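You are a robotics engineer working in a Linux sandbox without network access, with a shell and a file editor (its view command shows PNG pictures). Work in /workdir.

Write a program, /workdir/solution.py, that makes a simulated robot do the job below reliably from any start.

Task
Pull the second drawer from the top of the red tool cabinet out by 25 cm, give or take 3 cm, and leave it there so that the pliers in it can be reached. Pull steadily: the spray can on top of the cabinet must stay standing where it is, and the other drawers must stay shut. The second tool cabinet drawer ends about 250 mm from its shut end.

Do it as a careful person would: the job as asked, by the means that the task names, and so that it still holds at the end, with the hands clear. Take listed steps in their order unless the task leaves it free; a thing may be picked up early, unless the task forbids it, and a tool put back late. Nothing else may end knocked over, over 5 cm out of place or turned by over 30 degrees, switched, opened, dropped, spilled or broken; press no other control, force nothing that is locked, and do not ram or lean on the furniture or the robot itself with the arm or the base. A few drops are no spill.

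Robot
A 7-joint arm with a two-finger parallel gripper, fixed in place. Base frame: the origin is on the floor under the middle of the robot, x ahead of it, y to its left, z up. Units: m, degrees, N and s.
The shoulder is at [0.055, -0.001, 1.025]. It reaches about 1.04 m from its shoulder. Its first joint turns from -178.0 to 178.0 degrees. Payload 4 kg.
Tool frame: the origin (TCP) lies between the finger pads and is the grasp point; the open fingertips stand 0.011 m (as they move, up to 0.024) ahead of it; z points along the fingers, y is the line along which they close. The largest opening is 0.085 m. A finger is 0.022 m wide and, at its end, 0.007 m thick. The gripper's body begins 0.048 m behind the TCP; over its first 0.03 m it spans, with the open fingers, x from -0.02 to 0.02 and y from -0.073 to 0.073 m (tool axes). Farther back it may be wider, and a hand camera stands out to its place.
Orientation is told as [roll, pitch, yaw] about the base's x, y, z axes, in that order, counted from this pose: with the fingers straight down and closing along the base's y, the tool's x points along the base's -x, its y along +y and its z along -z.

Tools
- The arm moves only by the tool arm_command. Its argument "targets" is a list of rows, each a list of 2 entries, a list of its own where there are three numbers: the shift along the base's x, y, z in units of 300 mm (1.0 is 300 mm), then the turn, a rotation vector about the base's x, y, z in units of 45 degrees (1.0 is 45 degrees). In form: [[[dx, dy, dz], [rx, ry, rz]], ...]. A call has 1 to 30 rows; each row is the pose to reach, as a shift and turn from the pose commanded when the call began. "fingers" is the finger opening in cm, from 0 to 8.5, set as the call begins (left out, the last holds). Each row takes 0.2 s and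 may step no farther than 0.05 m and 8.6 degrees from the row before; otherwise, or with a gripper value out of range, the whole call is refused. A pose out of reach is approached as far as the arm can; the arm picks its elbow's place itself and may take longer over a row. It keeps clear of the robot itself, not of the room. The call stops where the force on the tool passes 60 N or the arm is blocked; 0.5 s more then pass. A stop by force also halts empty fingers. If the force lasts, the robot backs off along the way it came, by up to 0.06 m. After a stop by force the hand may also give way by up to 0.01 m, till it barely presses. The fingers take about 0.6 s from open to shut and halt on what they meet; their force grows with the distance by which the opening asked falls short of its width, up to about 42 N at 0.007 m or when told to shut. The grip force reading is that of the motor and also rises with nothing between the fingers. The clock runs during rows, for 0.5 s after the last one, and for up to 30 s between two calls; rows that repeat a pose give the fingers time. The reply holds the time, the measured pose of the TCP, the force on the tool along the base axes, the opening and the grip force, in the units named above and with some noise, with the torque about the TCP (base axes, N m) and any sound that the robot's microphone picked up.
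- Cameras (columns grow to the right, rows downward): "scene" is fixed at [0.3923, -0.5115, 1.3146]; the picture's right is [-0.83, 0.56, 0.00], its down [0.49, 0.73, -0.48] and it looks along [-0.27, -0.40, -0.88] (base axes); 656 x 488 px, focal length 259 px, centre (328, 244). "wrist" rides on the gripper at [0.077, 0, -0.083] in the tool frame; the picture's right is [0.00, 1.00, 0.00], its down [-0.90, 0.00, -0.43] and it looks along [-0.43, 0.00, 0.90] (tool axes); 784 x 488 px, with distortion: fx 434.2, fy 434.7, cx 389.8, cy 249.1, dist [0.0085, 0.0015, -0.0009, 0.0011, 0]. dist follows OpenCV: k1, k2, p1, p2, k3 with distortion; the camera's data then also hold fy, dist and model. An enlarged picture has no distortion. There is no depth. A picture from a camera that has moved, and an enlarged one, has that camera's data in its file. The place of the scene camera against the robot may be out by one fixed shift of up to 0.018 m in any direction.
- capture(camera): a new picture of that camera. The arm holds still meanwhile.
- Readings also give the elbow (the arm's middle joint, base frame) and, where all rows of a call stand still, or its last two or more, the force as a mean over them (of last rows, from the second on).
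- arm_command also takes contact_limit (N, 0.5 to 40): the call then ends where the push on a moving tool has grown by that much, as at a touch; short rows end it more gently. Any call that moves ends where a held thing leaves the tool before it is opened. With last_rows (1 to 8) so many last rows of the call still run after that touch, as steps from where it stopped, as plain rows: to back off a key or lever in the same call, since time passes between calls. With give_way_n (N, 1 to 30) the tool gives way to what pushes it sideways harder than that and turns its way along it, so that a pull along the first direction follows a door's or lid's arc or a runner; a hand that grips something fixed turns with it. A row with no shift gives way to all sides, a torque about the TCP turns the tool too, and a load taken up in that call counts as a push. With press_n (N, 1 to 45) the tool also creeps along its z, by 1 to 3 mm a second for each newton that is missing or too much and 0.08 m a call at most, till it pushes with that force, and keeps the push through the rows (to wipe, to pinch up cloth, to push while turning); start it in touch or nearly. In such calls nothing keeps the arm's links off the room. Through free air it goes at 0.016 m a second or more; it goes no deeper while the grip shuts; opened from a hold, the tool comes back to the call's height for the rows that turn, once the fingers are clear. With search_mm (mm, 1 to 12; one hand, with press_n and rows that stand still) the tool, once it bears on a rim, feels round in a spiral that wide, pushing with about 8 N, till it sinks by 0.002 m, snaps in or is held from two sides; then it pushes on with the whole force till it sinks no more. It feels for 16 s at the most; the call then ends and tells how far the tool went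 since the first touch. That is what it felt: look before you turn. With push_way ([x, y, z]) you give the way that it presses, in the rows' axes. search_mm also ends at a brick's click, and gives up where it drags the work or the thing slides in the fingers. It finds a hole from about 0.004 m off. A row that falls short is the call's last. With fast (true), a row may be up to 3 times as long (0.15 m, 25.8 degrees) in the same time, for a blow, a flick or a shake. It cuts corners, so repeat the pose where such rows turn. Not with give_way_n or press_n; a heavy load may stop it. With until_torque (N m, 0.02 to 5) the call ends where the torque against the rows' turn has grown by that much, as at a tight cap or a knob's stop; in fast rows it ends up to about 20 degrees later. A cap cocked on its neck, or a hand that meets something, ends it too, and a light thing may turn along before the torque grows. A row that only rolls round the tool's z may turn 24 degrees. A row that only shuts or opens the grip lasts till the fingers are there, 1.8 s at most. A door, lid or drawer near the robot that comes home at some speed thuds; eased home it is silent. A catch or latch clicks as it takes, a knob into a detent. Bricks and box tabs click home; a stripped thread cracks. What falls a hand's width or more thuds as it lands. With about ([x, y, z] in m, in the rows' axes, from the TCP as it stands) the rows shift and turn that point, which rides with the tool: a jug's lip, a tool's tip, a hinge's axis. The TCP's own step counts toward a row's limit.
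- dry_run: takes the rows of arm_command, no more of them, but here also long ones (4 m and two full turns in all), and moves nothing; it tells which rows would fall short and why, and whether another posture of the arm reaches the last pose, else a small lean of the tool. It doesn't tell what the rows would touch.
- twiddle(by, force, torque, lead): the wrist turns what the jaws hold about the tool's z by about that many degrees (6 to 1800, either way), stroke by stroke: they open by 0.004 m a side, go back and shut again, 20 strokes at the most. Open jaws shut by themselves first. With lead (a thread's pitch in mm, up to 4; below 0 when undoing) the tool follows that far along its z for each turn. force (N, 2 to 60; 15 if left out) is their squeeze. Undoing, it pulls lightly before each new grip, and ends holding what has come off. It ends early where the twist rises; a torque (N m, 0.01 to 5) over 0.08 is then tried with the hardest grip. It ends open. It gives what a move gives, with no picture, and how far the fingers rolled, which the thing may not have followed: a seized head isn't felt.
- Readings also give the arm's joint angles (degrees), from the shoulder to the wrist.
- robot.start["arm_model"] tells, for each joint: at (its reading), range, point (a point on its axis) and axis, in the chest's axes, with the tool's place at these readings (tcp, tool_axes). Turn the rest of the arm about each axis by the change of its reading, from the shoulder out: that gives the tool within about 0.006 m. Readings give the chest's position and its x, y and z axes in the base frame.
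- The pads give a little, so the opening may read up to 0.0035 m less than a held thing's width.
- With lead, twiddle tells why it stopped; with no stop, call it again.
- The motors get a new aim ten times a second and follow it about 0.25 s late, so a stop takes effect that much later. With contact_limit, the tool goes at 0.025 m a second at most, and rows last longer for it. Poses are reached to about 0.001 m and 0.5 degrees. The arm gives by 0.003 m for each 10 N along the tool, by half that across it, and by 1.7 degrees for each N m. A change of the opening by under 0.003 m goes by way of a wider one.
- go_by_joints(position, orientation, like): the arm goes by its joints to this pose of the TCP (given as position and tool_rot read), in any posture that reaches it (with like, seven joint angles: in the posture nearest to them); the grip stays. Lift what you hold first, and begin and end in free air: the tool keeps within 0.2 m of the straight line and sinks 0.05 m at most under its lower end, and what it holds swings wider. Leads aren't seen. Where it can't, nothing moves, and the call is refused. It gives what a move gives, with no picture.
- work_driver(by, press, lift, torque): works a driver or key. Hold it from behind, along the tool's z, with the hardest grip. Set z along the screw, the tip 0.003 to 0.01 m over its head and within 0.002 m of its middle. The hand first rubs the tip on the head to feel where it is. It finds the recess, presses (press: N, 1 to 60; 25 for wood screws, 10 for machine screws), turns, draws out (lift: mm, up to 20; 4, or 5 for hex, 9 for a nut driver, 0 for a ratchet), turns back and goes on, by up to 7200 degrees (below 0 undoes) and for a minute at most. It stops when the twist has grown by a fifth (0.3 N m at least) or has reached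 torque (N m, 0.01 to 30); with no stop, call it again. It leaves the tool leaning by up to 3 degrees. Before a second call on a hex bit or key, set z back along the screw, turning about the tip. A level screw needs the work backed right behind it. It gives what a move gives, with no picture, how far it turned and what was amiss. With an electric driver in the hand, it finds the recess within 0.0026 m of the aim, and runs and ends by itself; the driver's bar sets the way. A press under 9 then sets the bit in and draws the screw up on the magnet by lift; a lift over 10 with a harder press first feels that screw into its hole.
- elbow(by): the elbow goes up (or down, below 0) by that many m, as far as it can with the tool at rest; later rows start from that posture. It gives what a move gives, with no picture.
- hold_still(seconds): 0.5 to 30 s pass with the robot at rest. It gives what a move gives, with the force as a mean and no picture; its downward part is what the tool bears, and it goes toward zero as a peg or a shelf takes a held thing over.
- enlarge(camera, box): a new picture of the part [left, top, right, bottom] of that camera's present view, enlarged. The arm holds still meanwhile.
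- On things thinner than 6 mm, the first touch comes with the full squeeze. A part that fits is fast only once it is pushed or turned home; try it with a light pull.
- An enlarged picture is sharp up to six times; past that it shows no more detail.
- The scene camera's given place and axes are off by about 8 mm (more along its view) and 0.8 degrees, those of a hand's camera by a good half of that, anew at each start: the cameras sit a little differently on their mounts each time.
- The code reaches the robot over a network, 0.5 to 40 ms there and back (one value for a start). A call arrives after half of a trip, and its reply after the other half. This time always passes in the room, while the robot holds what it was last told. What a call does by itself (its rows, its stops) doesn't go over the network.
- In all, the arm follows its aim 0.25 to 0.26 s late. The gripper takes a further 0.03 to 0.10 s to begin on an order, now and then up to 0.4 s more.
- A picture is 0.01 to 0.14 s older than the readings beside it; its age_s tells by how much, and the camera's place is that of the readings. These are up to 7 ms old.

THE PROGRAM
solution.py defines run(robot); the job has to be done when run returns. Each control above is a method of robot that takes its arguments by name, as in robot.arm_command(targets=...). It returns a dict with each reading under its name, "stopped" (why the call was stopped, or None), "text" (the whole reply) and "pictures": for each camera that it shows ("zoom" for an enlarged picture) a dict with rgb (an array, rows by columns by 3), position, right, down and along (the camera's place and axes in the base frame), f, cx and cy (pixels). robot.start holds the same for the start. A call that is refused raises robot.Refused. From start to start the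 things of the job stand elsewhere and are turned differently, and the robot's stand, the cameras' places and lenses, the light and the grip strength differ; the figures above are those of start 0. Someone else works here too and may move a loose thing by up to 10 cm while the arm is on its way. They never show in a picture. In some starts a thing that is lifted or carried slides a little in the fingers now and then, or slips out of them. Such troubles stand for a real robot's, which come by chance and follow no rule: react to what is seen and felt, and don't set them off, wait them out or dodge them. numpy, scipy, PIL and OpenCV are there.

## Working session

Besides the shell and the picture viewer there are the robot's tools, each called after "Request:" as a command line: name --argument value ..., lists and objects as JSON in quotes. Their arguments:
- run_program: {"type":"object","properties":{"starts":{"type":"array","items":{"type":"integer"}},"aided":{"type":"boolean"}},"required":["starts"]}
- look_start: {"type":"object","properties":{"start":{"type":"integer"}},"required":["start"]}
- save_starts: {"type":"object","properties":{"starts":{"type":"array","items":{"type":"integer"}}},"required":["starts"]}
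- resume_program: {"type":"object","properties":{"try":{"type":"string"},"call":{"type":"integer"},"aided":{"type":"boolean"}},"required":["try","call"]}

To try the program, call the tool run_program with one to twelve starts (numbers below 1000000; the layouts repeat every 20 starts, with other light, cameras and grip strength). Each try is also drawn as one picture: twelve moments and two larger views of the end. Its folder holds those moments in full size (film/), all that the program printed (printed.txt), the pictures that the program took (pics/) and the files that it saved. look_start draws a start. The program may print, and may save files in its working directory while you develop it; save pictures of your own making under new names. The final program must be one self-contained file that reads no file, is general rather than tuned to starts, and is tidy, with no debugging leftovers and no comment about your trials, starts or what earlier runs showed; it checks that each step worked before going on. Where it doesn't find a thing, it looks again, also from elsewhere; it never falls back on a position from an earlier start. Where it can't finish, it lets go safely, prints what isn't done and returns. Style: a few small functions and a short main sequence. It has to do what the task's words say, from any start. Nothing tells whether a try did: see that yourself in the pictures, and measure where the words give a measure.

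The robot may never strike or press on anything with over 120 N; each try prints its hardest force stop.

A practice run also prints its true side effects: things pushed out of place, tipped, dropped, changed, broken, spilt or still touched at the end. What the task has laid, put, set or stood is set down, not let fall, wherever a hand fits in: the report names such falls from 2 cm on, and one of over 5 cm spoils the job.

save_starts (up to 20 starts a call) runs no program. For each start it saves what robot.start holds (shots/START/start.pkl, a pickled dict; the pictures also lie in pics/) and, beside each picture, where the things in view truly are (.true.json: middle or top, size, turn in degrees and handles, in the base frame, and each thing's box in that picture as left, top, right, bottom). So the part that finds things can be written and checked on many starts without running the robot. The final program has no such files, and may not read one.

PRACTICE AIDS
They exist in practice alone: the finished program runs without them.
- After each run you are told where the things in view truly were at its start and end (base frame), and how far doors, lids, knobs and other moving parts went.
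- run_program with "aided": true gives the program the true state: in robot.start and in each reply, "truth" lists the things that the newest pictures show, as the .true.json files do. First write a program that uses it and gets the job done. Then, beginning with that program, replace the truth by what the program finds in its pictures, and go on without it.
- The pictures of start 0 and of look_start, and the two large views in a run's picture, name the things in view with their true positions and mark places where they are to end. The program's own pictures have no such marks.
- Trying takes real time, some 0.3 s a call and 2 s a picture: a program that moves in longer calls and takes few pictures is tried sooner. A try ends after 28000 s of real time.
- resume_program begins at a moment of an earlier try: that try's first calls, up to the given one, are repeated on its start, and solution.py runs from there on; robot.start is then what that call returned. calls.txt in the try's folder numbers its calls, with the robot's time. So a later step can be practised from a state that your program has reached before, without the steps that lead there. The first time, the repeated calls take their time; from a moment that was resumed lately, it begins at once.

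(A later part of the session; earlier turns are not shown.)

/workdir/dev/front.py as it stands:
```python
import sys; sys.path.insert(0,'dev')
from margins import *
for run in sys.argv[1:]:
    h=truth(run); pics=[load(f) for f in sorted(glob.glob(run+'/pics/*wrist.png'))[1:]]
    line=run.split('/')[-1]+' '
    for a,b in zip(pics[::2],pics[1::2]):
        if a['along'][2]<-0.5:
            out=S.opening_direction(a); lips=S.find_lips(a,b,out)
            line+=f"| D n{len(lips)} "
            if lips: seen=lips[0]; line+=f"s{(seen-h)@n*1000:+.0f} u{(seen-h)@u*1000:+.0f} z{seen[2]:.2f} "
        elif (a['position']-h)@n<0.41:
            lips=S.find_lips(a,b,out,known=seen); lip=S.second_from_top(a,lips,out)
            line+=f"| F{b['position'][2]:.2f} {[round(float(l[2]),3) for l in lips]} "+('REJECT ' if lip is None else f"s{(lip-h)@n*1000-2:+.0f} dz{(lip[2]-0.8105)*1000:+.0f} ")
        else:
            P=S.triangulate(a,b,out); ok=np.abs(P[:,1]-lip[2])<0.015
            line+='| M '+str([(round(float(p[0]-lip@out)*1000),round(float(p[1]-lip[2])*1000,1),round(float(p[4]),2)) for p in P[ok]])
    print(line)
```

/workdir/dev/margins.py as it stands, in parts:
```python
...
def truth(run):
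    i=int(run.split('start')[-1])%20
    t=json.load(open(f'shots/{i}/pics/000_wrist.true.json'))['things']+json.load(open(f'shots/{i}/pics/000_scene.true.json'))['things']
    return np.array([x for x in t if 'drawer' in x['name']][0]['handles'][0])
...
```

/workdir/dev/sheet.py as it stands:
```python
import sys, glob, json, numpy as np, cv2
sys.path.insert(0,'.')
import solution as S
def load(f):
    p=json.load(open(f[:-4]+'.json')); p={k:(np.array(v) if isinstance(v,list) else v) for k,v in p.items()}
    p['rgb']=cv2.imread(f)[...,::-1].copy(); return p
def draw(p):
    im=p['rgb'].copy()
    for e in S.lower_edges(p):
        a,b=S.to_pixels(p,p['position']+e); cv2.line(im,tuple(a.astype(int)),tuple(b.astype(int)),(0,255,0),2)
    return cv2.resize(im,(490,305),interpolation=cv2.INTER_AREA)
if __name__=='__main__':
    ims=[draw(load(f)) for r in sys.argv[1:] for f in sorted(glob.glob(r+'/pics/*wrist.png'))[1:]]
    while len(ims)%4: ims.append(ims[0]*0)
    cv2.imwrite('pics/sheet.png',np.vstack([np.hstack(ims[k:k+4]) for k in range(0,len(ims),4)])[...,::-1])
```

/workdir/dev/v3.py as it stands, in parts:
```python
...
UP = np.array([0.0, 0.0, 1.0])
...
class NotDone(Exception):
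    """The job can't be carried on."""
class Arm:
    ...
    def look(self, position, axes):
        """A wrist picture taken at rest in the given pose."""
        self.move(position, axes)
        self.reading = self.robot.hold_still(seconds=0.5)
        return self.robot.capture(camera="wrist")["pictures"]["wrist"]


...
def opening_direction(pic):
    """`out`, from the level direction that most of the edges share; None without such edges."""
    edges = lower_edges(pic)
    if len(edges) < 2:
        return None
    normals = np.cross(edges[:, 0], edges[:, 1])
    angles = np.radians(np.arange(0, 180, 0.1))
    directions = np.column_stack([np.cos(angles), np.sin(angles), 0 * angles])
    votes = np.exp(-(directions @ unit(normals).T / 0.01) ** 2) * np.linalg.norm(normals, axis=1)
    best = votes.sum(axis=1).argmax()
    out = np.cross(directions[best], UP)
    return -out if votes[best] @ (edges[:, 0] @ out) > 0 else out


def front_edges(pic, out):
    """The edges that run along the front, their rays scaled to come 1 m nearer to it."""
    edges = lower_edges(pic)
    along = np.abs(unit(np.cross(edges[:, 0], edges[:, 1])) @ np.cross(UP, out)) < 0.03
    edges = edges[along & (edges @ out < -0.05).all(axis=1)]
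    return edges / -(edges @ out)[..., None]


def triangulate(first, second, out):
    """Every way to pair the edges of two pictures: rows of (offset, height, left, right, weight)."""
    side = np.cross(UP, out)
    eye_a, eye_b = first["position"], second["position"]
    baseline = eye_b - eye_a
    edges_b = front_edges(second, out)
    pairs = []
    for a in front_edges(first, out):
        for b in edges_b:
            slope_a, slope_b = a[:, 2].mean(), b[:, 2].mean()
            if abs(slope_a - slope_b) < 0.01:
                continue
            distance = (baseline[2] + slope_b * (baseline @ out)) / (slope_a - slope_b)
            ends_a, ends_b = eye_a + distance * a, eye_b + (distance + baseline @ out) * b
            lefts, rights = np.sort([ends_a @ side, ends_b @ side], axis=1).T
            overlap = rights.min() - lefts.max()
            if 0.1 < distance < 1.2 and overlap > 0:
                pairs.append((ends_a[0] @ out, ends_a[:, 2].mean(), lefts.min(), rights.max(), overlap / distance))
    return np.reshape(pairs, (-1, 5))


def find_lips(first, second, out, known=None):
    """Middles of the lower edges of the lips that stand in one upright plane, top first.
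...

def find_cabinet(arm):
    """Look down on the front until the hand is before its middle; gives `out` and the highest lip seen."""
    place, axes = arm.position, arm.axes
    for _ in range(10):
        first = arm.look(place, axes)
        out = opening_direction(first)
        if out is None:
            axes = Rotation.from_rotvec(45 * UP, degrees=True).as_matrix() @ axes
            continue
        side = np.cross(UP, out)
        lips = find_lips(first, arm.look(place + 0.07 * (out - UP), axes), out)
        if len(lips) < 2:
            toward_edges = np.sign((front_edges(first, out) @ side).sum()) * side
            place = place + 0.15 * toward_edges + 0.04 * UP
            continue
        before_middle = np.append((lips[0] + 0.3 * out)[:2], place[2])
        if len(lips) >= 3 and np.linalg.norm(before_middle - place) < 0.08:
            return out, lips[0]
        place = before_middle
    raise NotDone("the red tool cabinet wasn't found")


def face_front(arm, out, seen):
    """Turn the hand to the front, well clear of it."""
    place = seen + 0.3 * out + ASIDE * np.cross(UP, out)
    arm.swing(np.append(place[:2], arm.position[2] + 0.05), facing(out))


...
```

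Request:
run_program --starts '[1001,1030,1079,57915,1035,1067,1059,1075,8,1018,1014,16]' --aided true

```text
start 1001: the program ran to its end; ended at 63 s after 35 calls; force stops 0; side effects: none; picture: runs/021_start1001/film.png
truly, at the start (base frame, m): second tool cabinet drawer middle [0.475, -0.828, 0.779], slid to 0.0 (shut 0.0, open 0.375); spray can middle [0.392, -0.984, 1.049], turned -63.0 degrees
truly, at the end (base frame, m): second tool cabinet drawer middle [0.3, -0.653, 0.779], slid to 0.2472 (shut 0.0, open 0.375); spray can middle [0.392, -0.984, 1.049], turned -63.0 degrees; pliers middle [0.347, -0.741, 0.766], turned -102.0 degrees
truly, parts that move: second tool cabinet drawer slides from 0 (shut) to 375 (open) mm: 0 at the start, 0 to 247.2 on the way, 247.2 at the end; top tool cabinet drawer slides from 0 (shut) to 375 (open) mm: 0 at the start, 0 to 0 on the way, 0 at the end; third tool cabinet drawer slides from 0 (shut) to 375 (open) mm: 0 at the start, 0 to 0 on the way, 0 at the end; fourth tool cabinet drawer slides from 0 (shut) to 375 (open) mm: 0 at the start, 0 to 0 on the way, 0 at the end; fifth tool cabinet drawer slides from 0 (shut) to 375 (open) mm: 0 at the start, 0 to 0 on the way, 0 at the end
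Done: the second drawer stands 248 mm out.
min [-125.0, 19.0, -17.0, 68.0, -134.0, 66.0, -100.0] max [-84.0, 81.0, 9.0, 121.0, 2.0, 98.0, 106.0] moves 19

start 1030: the program ran to its end; ended at 63 s after 35 calls; force stops 0; side effects: none; picture: runs/021_start1030/film.png
truly, at the start (base frame, m): second tool cabinet drawer middle [0.404, -0.899, 0.779], slid to 0.0 (shut 0.0, open 0.375); spray can middle [0.275, -0.995, 1.049], turned -67.0 degrees
truly, at the end (base frame, m): second tool cabinet drawer middle [0.229, -0.724, 0.779], slid to 0.2473 (shut 0.0, open 0.375); spray can middle [0.275, -0.995, 1.049], turned -67.0 degrees; pliers middle [0.276, -0.811, 0.766], turned -102.0 degrees
truly, parts that move: second tool cabinet drawer slides from 0 (shut) to 375 (open) mm: 0 at the start, 0 to 247.3 on the way, 247.3 at the end; top tool cabinet drawer slides from 0 (shut) to 375 (open) mm: 0 at the start, 0 to 0 on the way, 0 at the end; third tool cabinet drawer slides from 0 (shut) to 375 (open) mm: 0 at the start, 0 to 0 on the way, 0 at the end; fourth tool cabinet drawer slides from 0 (shut) to 375 (open) mm: 0 at the start, 0 to 0 on the way, 0 at the end; fifth tool cabinet drawer slides from 0 (shut) to 375 (open) mm: 0 at the start, 0 to 0 on the way, 0 at the end
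Done: the second drawer stands 243 mm out.
min [-126.0, 26.0, -10.0, 60.0, -128.0, 61.0, -92.0] max [-88.0, 82.0, 9.0, 108.0, 1.0, 97.0, 91.0] moves 19

start 1079: the program ran to its end; ended at 67 s after 41 calls; force stops 0; side effects: none; picture: runs/021_start1079/film.png
truly, at the start (base frame, m): second tool cabinet drawer middle [0.333, -0.828, 0.779], slid to 0.0 (shut 0.0, open 0.375); spray can middle [0.108, -0.927, 1.049], turned -176.0 degrees
truly, at the end (base frame, m): second tool cabinet drawer middle [0.158, -0.653, 0.779], slid to 0.2475 (shut 0.0, open 0.375); spray can middle [0.108, -0.927, 1.049], turned -176.0 degrees; pliers middle [0.205, -0.74, 0.766], turned -102.0 degrees
truly, parts that move: second tool cabinet drawer slides from 0 (shut) to 375 (open) mm: 0 at the start, 0 to 247.5 on the way, 247.5 at the end; top tool cabinet drawer slides from 0 (shut) to 375 (open) mm: 0 at the start, 0 to 0 on the way, 0 at the end; third tool cabinet drawer slides from 0 (shut) to 375 (open) mm: 0 at the start, 0 to 0 on the way, 0 at the end; fourth tool cabinet drawer slides from 0 (shut) to 375 (open) mm: 0 at the start, 0 to 0 on the way, 0 at the end; fifth tool cabinet drawer slides from 0 (shut) to 375 (open) mm: 0 at the start, 0 to 0 on the way, 0 at the end
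Done: the second drawer stands 248 mm out.
min [-138.0, 13.0, -12.0, 78.0, -120.0, 50.0, -128.0] max [-51.0, 82.0, 14.0, 117.0, -1.0, 100.0, 92.0] moves 21

start 57915: the program ran to its end; ended at 65 s after 41 calls; force stops 0; side effects: none; picture: runs/021_start57915/film.png
truly, at the start (base frame, m): second tool cabinet drawer middle [0.404, -0.758, 0.779], slid to 0.0 (shut 0.0, open 0.375); spray can middle [0.205, -0.982, 1.049], turned -17.0 degrees
truly, at the end (base frame, m): second tool cabinet drawer middle [0.229, -0.583, 0.779], slid to 0.2475 (shut 0.0, open 0.375); spray can middle [0.205, -0.982, 1.049], turned -17.0 degrees; pliers middle [0.276, -0.67, 0.766], turned -102.0 degrees
truly, parts that move: second tool cabinet drawer slides from 0 (shut) to 375 (open) mm: 0 at the start, 0 to 247.5 on the way, 247.5 at the end; top tool cabinet drawer slides from 0 (shut) to 375 (open) mm: 0 at the start, 0 to 0 on the way, 0 at the end; third tool cabinet drawer slides from 0 (shut) to 375 (open) mm: 0 at the start, 0 to 0 on the way, 0 at the end; fourth tool cabinet drawer slides from 0 (shut) to 375 (open) mm: 0 at the start, 0 to 0 on the way, 0 at the end; fifth tool cabinet drawer slides from 0 (shut) to 375 (open) mm: 0 at the start, 0 to 0 on the way, 0 at the end
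Done: the second drawer stands 250 mm out.
min [-136.0, -2.0, -14.0, 75.0, -128.0, 64.0, -138.0] max [-1.0, 78.0, 58.0, 123.0, 1.0, 101.0, 109.0] moves 21

start 1035: the program ran to its end; ended at 60 s after 35 calls; force stops 0; side effects: none; picture: runs/021_start1035/film.png
truly, at the start (base frame, m): second tool cabinet drawer middle [0.404, -0.758, 0.779], slid to 0.0 (shut 0.0, open 0.375); spray can middle [0.205, -0.982, 1.049], turned -17.0 degrees
truly, at the end (base frame, m): second tool cabinet drawer middle [0.228, -0.582, 0.779], slid to 0.2479 (shut 0.0, open 0.375); spray can middle [0.205, -0.982, 1.049], turned -17.0 degrees; pliers middle [0.276, -0.669, 0.766], turned -102.0 degrees
truly, parts that move: second tool cabinet drawer slides from 0 (shut) to 375 (open) mm: 0 at the start, 0 to 247.9 on the way, 247.9 at the end; top tool cabinet drawer slides from 0 (shut) to 375 (open) mm: 0 at the start, 0 to 0 on the way, 0 at the end; third tool cabinet drawer slides from 0 (shut) to 375 (open) mm: 0 at the start, 0 to 0 on the way, 0 at the end; fourth tool cabinet drawer slides from 0 (shut) to 375 (open) mm: 0 at the start, 0 to 0 on the way, 0 at the end; fifth tool cabinet drawer slides from 0 (shut) to 375 (open) mm: 0 at the start, 0 to 0 on the way, 0 at the end
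Done: the second drawer stands 248 mm out.
min [-137.0, 6.0, -15.0, 83.0, -129.0, 66.0, -124.0] max [-55.0, 77.0, 15.0, 124.0, -0.0, 99.0, 104.0] moves 19

start 1067: the program ran to its end; ended at 62 s after 35 calls; force stops 0; side effects: none; picture: runs/021_start1067/film.png
truly, at the start (base frame, m): second tool cabinet drawer middle [0.404, -0.828, 0.779], slid to 0.0 (shut 0.0, open 0.375); spray can middle [0.337, -0.988, 1.049], turned 89.0 degrees
truly, at the end (base frame, m): second tool cabinet drawer middle [0.23, -0.654, 0.779], slid to 0.2463 (shut 0.0, open 0.375); spray can middle [0.337, -0.988, 1.049], turned 89.0 degrees; pliers middle [0.277, -0.741, 0.766], turned -102.0 degrees
truly, parts that move: second tool cabinet drawer slides from 0 (shut) to 375 (open) mm: 0 at the start, 0 to 246.3 on the way, 246.3 at the end; top tool cabinet drawer slides from 0 (shut) to 375 (open) mm: 0 at the start, 0 to 0 on the way, 0 at the end; third tool cabinet drawer slides from 0 (shut) to 375 (open) mm: 0 at the start, 0 to 0 on the way, 0 at the end; fourth tool cabinet drawer slides from 0 (shut) to 375 (open) mm: 0 at the start, 0 to 0 on the way, 0 at the end; fifth tool cabinet drawer slides from 0 (shut) to 375 (open) mm: 0 at the start, 0 to 0 on the way, 0 at the end
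Done: the second drawer stands 247 mm out.
min [-130.0, 26.0, -13.0, 75.0, -127.0, 62.0, -85.0] max [-80.0, 82.0, 20.0, 114.0, -7.0, 99.0, 99.0] moves 19

start 1059: the program ran to its end; ended at 62 s after 35 calls; force stops 0; side effects: none; picture: runs/021_start1059/film.png
truly, at the start (base frame, m): second tool cabinet drawer middle [0.333, -0.828, 0.779], slid to 0.0 (shut 0.0, open 0.375); spray can middle [0.108, -0.927, 1.049], turned -176.0 degrees
truly, at the end (base frame, m): second tool cabinet drawer middle [0.159, -0.654, 0.779], slid to 0.2457 (shut 0.0, open 0.375); spray can middle [0.108, -0.927, 1.049], turned -176.0 degrees; pliers middle [0.206, -0.742, 0.766], turned -102.0 degrees
truly, parts that move: second tool cabinet drawer slides from 0 (shut) to 375 (open) mm: 0 at the start, 0 to 245.7 on the way, 245.7 at the end; top tool cabinet drawer slides from 0 (shut) to 375 (open) mm: 0 at the start, 0 to 0 on the way, 0 at the end; third tool cabinet drawer slides from 0 (shut) to 375 (open) mm: 0 at the start, 0 to 0 on the way, 0 at the end; fourth tool cabinet drawer slides from 0 (shut) to 375 (open) mm: 0 at the start, 0 to 0 on the way, 0 at the end; fifth tool cabinet drawer slides from 0 (shut) to 375 (open) mm: 0 at the start, 0 to 0 on the way, 0 at the end
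Done: the second drawer stands 247 mm out.
min [-137.0, 14.0, -10.0, 67.0, -120.0, 67.0, -85.0] max [-100.0, 78.0, 11.0, 106.0, 2.0, 101.0, 91.0] moves 19

start 1075: the program ran to its end; ended at 60 s after 35 calls; force stops 0; side effects: none; picture: runs/021_start1075/film.png
truly, at the start (base frame, m): second tool cabinet drawer middle [0.404, -0.757, 0.779], slid to 0.0 (shut 0.0, open 0.375); spray can middle [0.205, -0.981, 1.049], turned -17.0 degrees
truly, at the end (base frame, m): second tool cabinet drawer middle [0.228, -0.582, 0.779], slid to 0.2482 (shut 0.0, open 0.375); spray can middle [0.205, -0.981, 1.049], turned -17.0 degrees; pliers middle [0.276, -0.669, 0.766], turned -102.0 degrees
truly, parts that move: second tool cabinet drawer slides from 0 (shut) to 375 (open) mm: 0 at the start, 0 to 248.2 on the way, 248.2 at the end; top tool cabinet drawer slides from 0 (shut) to 375 (open) mm: 0 at the start, 0 to 0 on the way, 0 at the end; third tool cabinet drawer slides from 0 (shut) to 375 (open) mm: 0 at the start, 0 to 0 on the way, 0 at the end; fourth tool cabinet drawer slides from 0 (shut) to 375 (open) mm: 0 at the start, 0 to 0 on the way, 0 at the end; fifth tool cabinet drawer slides from 0 (shut) to 375 (open) mm: 0 at the start, 0 to 0 on the way, 0 at the end
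Done: the second drawer stands 249 mm out.
min [-138.0, 10.0, -17.0, 80.0, -129.0, 71.0, -92.0] max [-92.0, 79.0, 11.0, 125.0, 1.0, 99.0, 112.0] moves 19

start 8: the program ran to its end; ended at 71 s after 47 calls; force stops 0; side effects: none; picture: runs/021_start8/film.png
truly, at the start (base frame, m): second tool cabinet drawer middle [0.369, -0.864, 0.779], slid to 0.0 (shut 0.0, open 0.375); spray can middle [0.128, -0.986, 1.049], turned -31.0 degrees; right steel cupboard door middle [0.846, -0.227, 0.92], turned to 0.0 degrees (shut 0.0, open 105.0)
truly, at the end (base frame, m): second tool cabinet drawer middle [0.194, -0.689, 0.779], slid to 0.2475 (shut 0.0, open 0.375); spray can middle [0.128, -0.986, 1.049], turned -31.0 degrees; pliers middle [0.241, -0.776, 0.766], turned -102.0 degrees
truly, parts that move: second tool cabinet drawer slides from 0 (shut) to 375 (open) mm: 0 at the start, 0 to 247.5 on the way, 247.5 at the end; right steel cupboard door turns from 0 (shut) to 105 (open) degrees: 0 at the start, 0 to 0 on the way, 0 at the end; top tool cabinet drawer slides from 0 (shut) to 375 (open) mm: 0 at the start, 0 to 0 on the way, 0 at the end; third tool cabinet drawer slides from 0 (shut) to 375 (open) mm: 0 at the start, 0 to 0 on the way, 0 at the end; fourth tool cabinet drawer slides from 0 (shut) to 375 (open) mm: 0 at the start, 0 to 0 on the way, 0 at the end; fifth tool cabinet drawer slides from 0 (shut) to 375 (open) mm: 0 at the start, 0 to 0 on the way, 0 at the end
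Done: the second drawer stands 246 mm out.
min [-137.0, 18.0, -20.0, 61.0, -118.0, 63.0, -133.0] max [-23.0, 81.0, 32.0, 113.0, -10.0, 92.0, 99.0] moves 23

start 1018: the program ran to its end; ended at 21 s after 21 calls; force stops 0; side effects: none; picture: runs/021_start1018/film.png
truly, at the start (base frame, m): second tool cabinet drawer middle [0.404, -0.828, 0.779], slid to 0.0 (shut 0.0, open 0.375); spray can middle [0.3, -0.951, 1.049], turned -165.0 degrees
truly, at the end (base frame, m): second tool cabinet drawer middle [0.404, -0.828, 0.779], slid to 0.0 (shut 0.0, open 0.375); spray can middle [0.3, -0.951, 1.049], turned -165.0 degrees; lid middle [0.3, -0.951, 1.133], turned -165.0 degrees; top tool cabinet drawer middle [0.404, -0.828, 0.872], slid to 0.0 (shut 0.0, open 0.375)
truly, parts that move: second tool cabinet drawer slides from 0 (shut) to 375 (open) mm: 0 at the start, 0 to 0 on the way, 0 at the end; top tool cabinet drawer slides from 0 (shut) to 375 (open) mm: 0 at the start, 0 to 0 on the way, 0 at the end
Not done: a pose was out of the arm's reach.
min [-81.0, 19.0, 0.0, 15.0, -20.0, 67.0, -134.0] max [-16.0, 47.0, 34.0, 96.0, -0.0, 118.0, -95.0] moves 9

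start 1014: the program ran to its end; ended at 60 s after 35 calls; force stops 0; side effects: none; picture: runs/021_start1014/film.png
truly, at the start (base frame, m): second tool cabinet drawer middle [0.404, -0.828, 0.779], slid to 0.0 (shut 0.0, open 0.375); spray can middle [0.147, -0.957, 1.049], turned 66.0 degrees
truly, at the end (base frame, m): second tool cabinet drawer middle [0.229, -0.653, 0.779], slid to 0.2477 (shut 0.0, open 0.375); spray can middle [0.147, -0.957, 1.049], turned 66.0 degrees; pliers middle [0.276, -0.74, 0.766], turned -102.0 degrees
truly, parts that move: second tool cabinet drawer slides from 0 (shut) to 375 (open) mm: 0 at the start, 0 to 247.7 on the way, 247.7 at the end; top tool cabinet drawer slides from 0 (shut) to 375 (open) mm: 0 at the start, 0 to 0 on the way, 0 at the end; third tool cabinet drawer slides from 0 (shut) to 375 (open) mm: 0 at the start, 0 to 0 on the way, 0 at the end; fourth tool cabinet drawer slides from 0 (shut) to 375 (open) mm: 0 at the start, 0 to 0 on the way, 0 at the end; fifth tool cabinet drawer slides from 0 (shut) to 375 (open) mm: 0 at the start, 0 to 0 on the way, 0 at the end
Done: the second drawer stands 250 mm out.
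min [-128.0, -0.0, -13.0, 69.0, -129.0, 69.0, -107.0] max [-71.0, 78.0, 11.0, 116.0, 0.0, 100.0, 100.0] moves 19

start 16: the program ran to its end; ended at 66 s after 41 calls; force stops 0; side effects: none; picture: runs/021_start16/film.png
truly, at the start (base frame, m): second tool cabinet drawer middle [0.439, -0.793, 0.779], slid to 0.0 (shut 0.0, open 0.375); spray can middle [0.262, -0.933, 1.049], turned -7.0 degrees
truly, at the end (base frame, m): second tool cabinet drawer middle [0.265, -0.618, 0.779], slid to 0.2468 (shut 0.0, open 0.375); spray can middle [0.262, -0.933, 1.049], turned -7.0 degrees; pliers middle [0.312, -0.706, 0.766], turned -102.0 degrees
truly, parts that move: second tool cabinet drawer slides from 0 (shut) to 375 (open) mm: 0 at the start, 0 to 246.8 on the way, 246.8 at the end; top tool cabinet drawer slides from 0 (shut) to 375 (open) mm: 0 at the start, 0 to 0 on the way, 0 at the end; third tool cabinet drawer slides from 0 (shut) to 375 (open) mm: 0 at the start, 0 to 0 on the way, 0 at the end; fourth tool cabinet drawer slides from 0 (shut) to 375 (open) mm: 0 at the start, 0 to 0 on the way, 0 at the end; fifth tool cabinet drawer slides from 0 (shut) to 375 (open) mm: 0 at the start, 0 to 0 on the way, 0 at the end
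Done: the second drawer stands 250 mm out.
min [-128.0, 8.0, -12.0, 74.0, -133.0, 65.0, -151.0] max [2.0, 78.0, 49.0, 122.0, -4.0, 101.0, 108.0] moves 21
```

```bash
cd /workdir && for r in runs/021_*; do echo $r; grep -B2 -A1 ELBOW $r/log.txt | cut -c1-150; done; python3 dev/front.py runs/021_*
```

```text
runs/021_start1001
  4 [ 0.083 -0.453  0.979] [-0.1, -0.1, 0.0] [-90.8, 23.2, -5.0, 90.0, 2.1, 66.8, -94.7] 
t: 20.5None
  ELBOW-JOINTS [ 0.092 -0.545  1.029] [-89.9, -0.3, 45.2] [-122.1, 43.4, -3.0, 120.4, -103.8, 83.9, 74.5] 
  3 [ 0.093 -0.546  1.03 ] [-90.1, 0.2, 44.7] [-121.9, 43.3, -3.1, 120.9, -104.6, 83.9, 75.4] 
runs/021_start1014
  4 [ 0.051 -0.429  1.022] [0.0, -0.1, 0.0] [-84.1, 17.8, 10.1, 89.6, -3.3, 72.8, -85.4] 
t: 18.3None
  ELBOW-JOINTS [ 0.034 -0.543  1.074] [-89.9, 0.0, 45.0] [-125.3, 38.5, 2.8, 114.3, -97.4, 88.0, 62.8] 
  3 [ 0.035 -0.542  1.072] [-89.9, 0.0, 44.6] [-125.2, 38.4, 2.7, 115.1, -98.0, 87.8, 63.5] 
runs/021_start1018
runs/021_start1030
  4 [ 0.035 -0.52   0.938] [-0.1, -0.1, 0.0] [-93.9, 33.7, -1.6, 80.1, 0.9, 66.1, -87.8] 
t: 20.1None
  ELBOW-JOINTS [ 0.041 -0.611  0.989] [-90.2, 0.0, 45.0] [-120.7, 53.1, 0.9, 104.1, -103.0, 85.6, 67.6] 
  3 [ 0.041 -0.611  0.988] [-89.8, 0.3, 44.5] [-120.5, 52.8, 1.1, 104.6, -103.5, 85.1, 68.2] 
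runs/021_start1035
  4 [ 0.072 -0.335  1.003] [0.0, -0.1, -0.1] [-74.6, 6.5, 15.3, 108.2, -2.0, 65.5, -89.4] 
t: 19.0None
  ELBOW-JOINTS [ 0.033 -0.476  1.053] [-90.2, 0.0, 45.0] [-130.5, 38.7, 4.6, 124.4, -91.7, 92.7, 73.0] 
  3 [ 0.033 -0.475  1.053] [-89.7, 0.2, 45.1] [-130.4, 38.3, 4.8, 124.4, -91.5, 92.4, 72.8] 
runs/021_start1059
  4 [-0.05  -0.455  0.994] [0.0, -0.1, 0.0] [-107.4, 24.3, -5.3, 85.3, 2.2, 70.4, -78.2] 
t: 19.1None
  ELBOW-JOINTS [-0.042 -0.545  1.044] [-89.8, 0.1, 45.3] [-132.4, 45.8, 3.4, 104.3, -91.0, 92.0, 60.1] 
  3 [-0.041 -0.546  1.043] [-90.3, 0.0, 45.3] [-132.4, 46.3, 3.2, 104.4, -91.3, 92.2, 60.5] 
runs/021_start1067
  4 [ 0.021 -0.456  0.945] [0.0, -0.1, 0.0] [-84.3, 25.7, 15.8, 93.4, -7.8, 61.9, -77.7] 
t: 19.5None
  ELBOW-JOINTS [ 0.028 -0.55   0.995] [-90.0, 0.0, 45.3] [-125.7, 50.0, 2.5, 112.6, -97.7, 89.6, 72.5] 
  3 [ 0.028 -0.55   0.995] [-90.0, 0.0, 45.3] [-125.7, 50.0, 2.5, 112.5, -97.7, 89.6, 72.5] 
runs/021_start1075
  4 [ 0.016 -0.371  1.026] [0.0, -0.1, -0.1] [-97.7, 10.5, -0.9, 98.7, 0.1, 70.8, -83.2] 
t: 18.8None
  ELBOW-JOINTS [ 0.025 -0.463  1.076] [-90.1, -0.2, 44.9] [-133.0, 34.9, 4.4, 124.6, -89.5, 93.0, 69.2] 
  3 [ 0.026 -0.463  1.076] [-89.7, 0.1, 44.9] [-132.8, 34.5, 4.5, 124.6, -89.4, 92.6, 69.2] 
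runs/021_start1079
  4 [-0.055 -0.453  0.921] [0.0, -0.1, 0.0] [-94.9, 28.5, 14.3, 93.6, -8.0, 58.8, -68.3] 
t: 23.9None
  ELBOW-JOINTS [-0.044 -0.54   0.971] [-90.0, -0.2, 45.1] [-133.5, 55.1, 2.7, 104.3, -90.6, 92.1, 69.1] 
  3 [-0.045 -0.541  0.97 ] [-90.2, 0.2, 44.6] [-133.5, 55.2, 2.6, 104.6, -91.1, 92.0, 70.0] 
runs/021_start16
  4 [ 0.056 -0.424  0.998] [0.0, -0.1, -0.1] [-56.1, 22.6, 49.3, 94.7, -18.1, 71.0, -70.9] 
t: 24.2None
  ELBOW-JOINTS [ 0.065 -0.519  1.048] [-89.9, 0.1, 45.5] [-122.1, 40.0, 5.0, 121.5, -99.2, 90.1, 71.3] 
  3 [ 0.065 -0.519  1.048] [-90.0, -0.4, 45.0] [-122.1, 40.1, 4.9, 122.0, -99.7, 90.2, 71.4] 
runs/021_start57915
  4 [ 0.018 -0.387  0.998] [0.0, -0.1, 0.0] [-53.4, 19.1, 57.5, 101.1, -17.2, 69.3, -64.3] 
t: 23.6None
  ELBOW-JOINTS [ 0.024 -0.476  1.048] [-89.8, 0.1, 45.5] [-131.1, 39.7, 5.2, 122.6, -90.3, 93.1, 72.2] 
  3 [ 0.025 -0.477  1.049] [-90.2, -0.2, 45.6] [-131.1, 39.9, 5.0, 122.7, -90.5, 93.4, 72.2] 
runs/021_start8
  4 [-0.005 -0.484  0.991] [0.0, -0.1, 0.0] [-78.6, 28.5, 30.9, 82.4, -15.0, 73.2, -69.3] 
t: 29.1None
  ELBOW-JOINTS [-1.00e-03 -5.80e-01  1.04e+00] [-89.7, 0.0, 45.3] [-134.1, 46.9, -9.2, 104.1, -92.7, 80.5, 61.2] 
  3 [-1.00e-03 -5.79e-01  1.04e+00] [-90.4, 0.1, 45.3] [-134.3, 47.3, -9.4, 104.3, -93.0, 81.0, 62.0] 
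021_start1001 | D n3 s+8 u+13 z0.63 | D n4 s+7 u+10 z0.73 | F0.78 [0.907, 0.814, 0.72, 0.629, 0.533] s+13 dz+3 | M [(248, 0.1, 0.88)]
021_start1014 | D n4 s+0 u-31 z0.80 | D n5 s-0 u-0 z0.80 | F0.85 [0.904, 0.81, 0.717, 0.62, 0.528] s-11 dz-1 | M [(250, -0.5, 0.89)]
021_start1018 | D n1 s+5 u-166 z0.53 | D n1 s-310 u-56 z0.29 | D n1 s-5 u+7 z0.50 
021_start1030 | D n2 s-3 u-3 z0.54 | D n4 s-4 u-6 z0.72 | F0.78 [0.906, 0.813, 0.72, 0.625, 0.54] s+4 dz+3 | M [(243, -0.5, 0.87)]
021_start1035 | D n4 s-1 u-65 z0.90 | D n5 s-2 u+2 z0.81 | F0.86 [0.905, 0.811, 0.717, 0.625, 0.534] s-7 dz+1 | M [(248, -0.5, 0.91)]
021_start1059 | D n3 s+3 u+6 z0.63 | D n5 s+3 u+4 z0.82 | F0.87 [0.906, 0.813, 0.72, 0.626, 0.531] s+6 dz+2 | M [(247, -0.6, 0.89)]
021_start1067 | D n2 s-0 u+7 z0.54 | D n4 s-0 u+7 z0.72 | F0.77 [0.911, 0.818, 0.724, 0.631, 0.535] s+2 dz+7 | M [(247, -0.7, 0.98)]
021_start1075 | D n4 s+13 u+0 z0.72 | D n5 s+13 u-0 z0.81 | F0.86 [0.899, 0.805, 0.711, 0.619, 0.525] s+2 dz-6 | M [(249, 0.9, 0.74), (250, 1.1, 0.21)]
021_start1079 | D n3 s+7 u-152 z0.82 | D n4 s+7 u+11 z0.72 | D n4 s+8 u+4 z0.72 | F0.77 [0.902, 0.809, 0.716, 0.624, 0.53] s+6 dz-1 | M [(248, 0.6, 0.85)]
021_start16 | D n4 s-3 u-102 z0.72 | D n5 s-3 u+10 z0.81 | D n6 s-4 u+10 z0.81 | F0.86 [0.911, 0.817, 0.725, 0.626, 0.53] s-9 dz+7 | M [(250, -1.6, 0.97)]
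021_start57915 | D n2 s+2 u-153 z0.81 | D n5 s+1 u+6 z0.81 | D n6 s+4 u+6 z0.81 | F0.86 [0.906, 0.812, 0.719, 0.623, 0.526] s-5 dz+2 | M [(250, -0.1, 0.87)]
021_start8 | D n1 s-3 u-202 z0.54 | D n3 s-0 u-112 z0.91 | D n4 s-1 u-6 z0.82 | D n4 s-1 u-1 z0.82 | F0.87 [0.905, 0.812, 0.719, 0.626, 0.533] s+4 dz+2 | M [(246, -1.3, 0.89)]
```

```bash
cd /workdir && python3 - <<'E'
p='dev/v3.py'; s=open(p).read()
def rep(a,b):
    global s
    assert s.count(a)==1,a
    s=s.replace(a,b)
a=s.index('def find_cabinet'); b=s.index('def face_front')
s=s[:a]+'''def find_cabinet(arm):
    """Look down on the front until the hand is before its middle; gives `out` and the highest lip seen."""
    place, axes = arm.position, arm.axes
    for distance in (0.3, 0.3, 0.34, 0.27) * 3:
        first = arm.look(place, axes)
        out = opening_direction(first)
        if out is None:
            axes = Rotation.from_rotvec(45 * UP, degrees=True).as_matrix() @ axes
            continue
        lips = find_lips(first, arm.look(place + 0.1 * out, axes), out)
        seen = lips[0] if len(lips) >= 2 else rough_lip(first, out)
        before_middle = np.append((seen + distance * out)[:2], place[2])
        if len(lips) >= 3 and np.linalg.norm(before_middle - place) < 0.09:
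            return out, seen
        place = before_middle
    raise NotDone("the red tool cabinet wasn't found")


'''+s[b:]
rep('''def triangulate(''','''def rough_lip(pic, out):
    """A guess from one picture: the lowest edge in view, taken to be half as high as the camera."""
    ray = min(front_edges(pic, out).mean(axis=1), key=lambda ray: ray[2])
    return pic["position"] + ray * pic["position"][2] / 2 / max(-ray[2], 1.0)


def triangulate(''')
rep('''    out = np.cross(directions[best], UP)
    return -out if votes[best] @ (edges[:, 0] @ out) > 0 else out
''','''    out = np.cross(directions[best], UP)
    out = -out if votes[best] @ (edges[:, 0] @ out) > 0 else out
    return out if len(front_edges(pic, out)) >= 2 else None
''')
open(p,'w').write(s)
E
cat dev/v3.py dev/logwrap.py > solution.py; cat > dev/rough.py <<'E'
import sys; sys.path.insert(0,'dev')
from margins import *
import pickle
rows=[]
for s in list(range(20))+list(range(1000,1080)):
    d=pickle.load(open(f'shots/{s}/start.pkl','rb')); h=truth(f'start{s}'); p=np.array(d['position'])
    w=d['pictures']['wrist']; out=S.opening_direction(w); g=S.rough_lip(w,out)+0.3*out
    rows.append(((p-h)@n,(p-h)@u,(g-h)@n,(g-h)@u,np.hypot(g[0]-0.055,g[1]),s))
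np.set_printoptions(precision=2,suppress=True)
R=np.array(sorted(rows)); print(R[:16]); print(R[-8:]); print(R.min(0),R.max(0))
E
python3 dev/rough.py
```

```text
[[   0.14   -0.46    0.3    -0.22    0.4     8.  ]
 [   0.17   -0.34    0.31   -0.15    0.39 1079.  ]
 [   0.17   -0.41    0.32   -0.19    0.38 1018.  ]
 [   0.17   -0.36    0.37   -0.19    0.32 1076.  ]
 [   0.18   -0.45    0.36   -0.25    0.34   13.  ]
 [   0.18   -0.48    0.37   -0.26    0.33 1004.  ]
 [   0.18   -0.4     0.38   -0.21    0.3  1046.  ]
 [   0.2    -0.23    0.37   -0.09    0.35 1042.  ]
 [   0.2    -0.22    0.32   -0.07    0.37 1035.  ]
 [   0.2    -0.44    0.32   -0.19    0.37 1034.  ]
 [   0.2    -0.3     0.38   -0.14    0.34 1051.  ]
 [   0.21   -0.36    0.38   -0.18    0.32 1020.  ]
 [   0.22   -0.14    0.39   -0.04    0.42 1000.  ]
 [   0.23   -0.31    0.33   -0.11    0.37 1032.  ]
 [   0.23   -0.12    0.39   -0.04    0.38 1002.  ]
 [   0.24   -0.31    0.39   -0.14    0.38 1029.  ]]
[[   0.56    0.1     0.49    0.05    0.38 1026.  ]
 [   0.57    0.14    0.48    0.06    0.44 1067.  ]
 [   0.57    0.      0.49    0.02    0.45    9.  ]
 [   0.58    0.07    0.47    0.03    0.49 1030.  ]
 [   0.58    0.02    0.49    0.03    0.44 1059.  ]
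 [   0.58    0.13    0.49    0.06    0.42 1001.  ]
 [   0.6     0.06    0.51    0.03    0.4  1078.  ]
 [   0.62   -0.      0.52    0.02    0.45 1070.  ]]
[ 0.14 -0.48  0.3  -0.26  0.3   0.  ] [   0.62    0.14    0.52    0.19    0.56 1079.  ]
```

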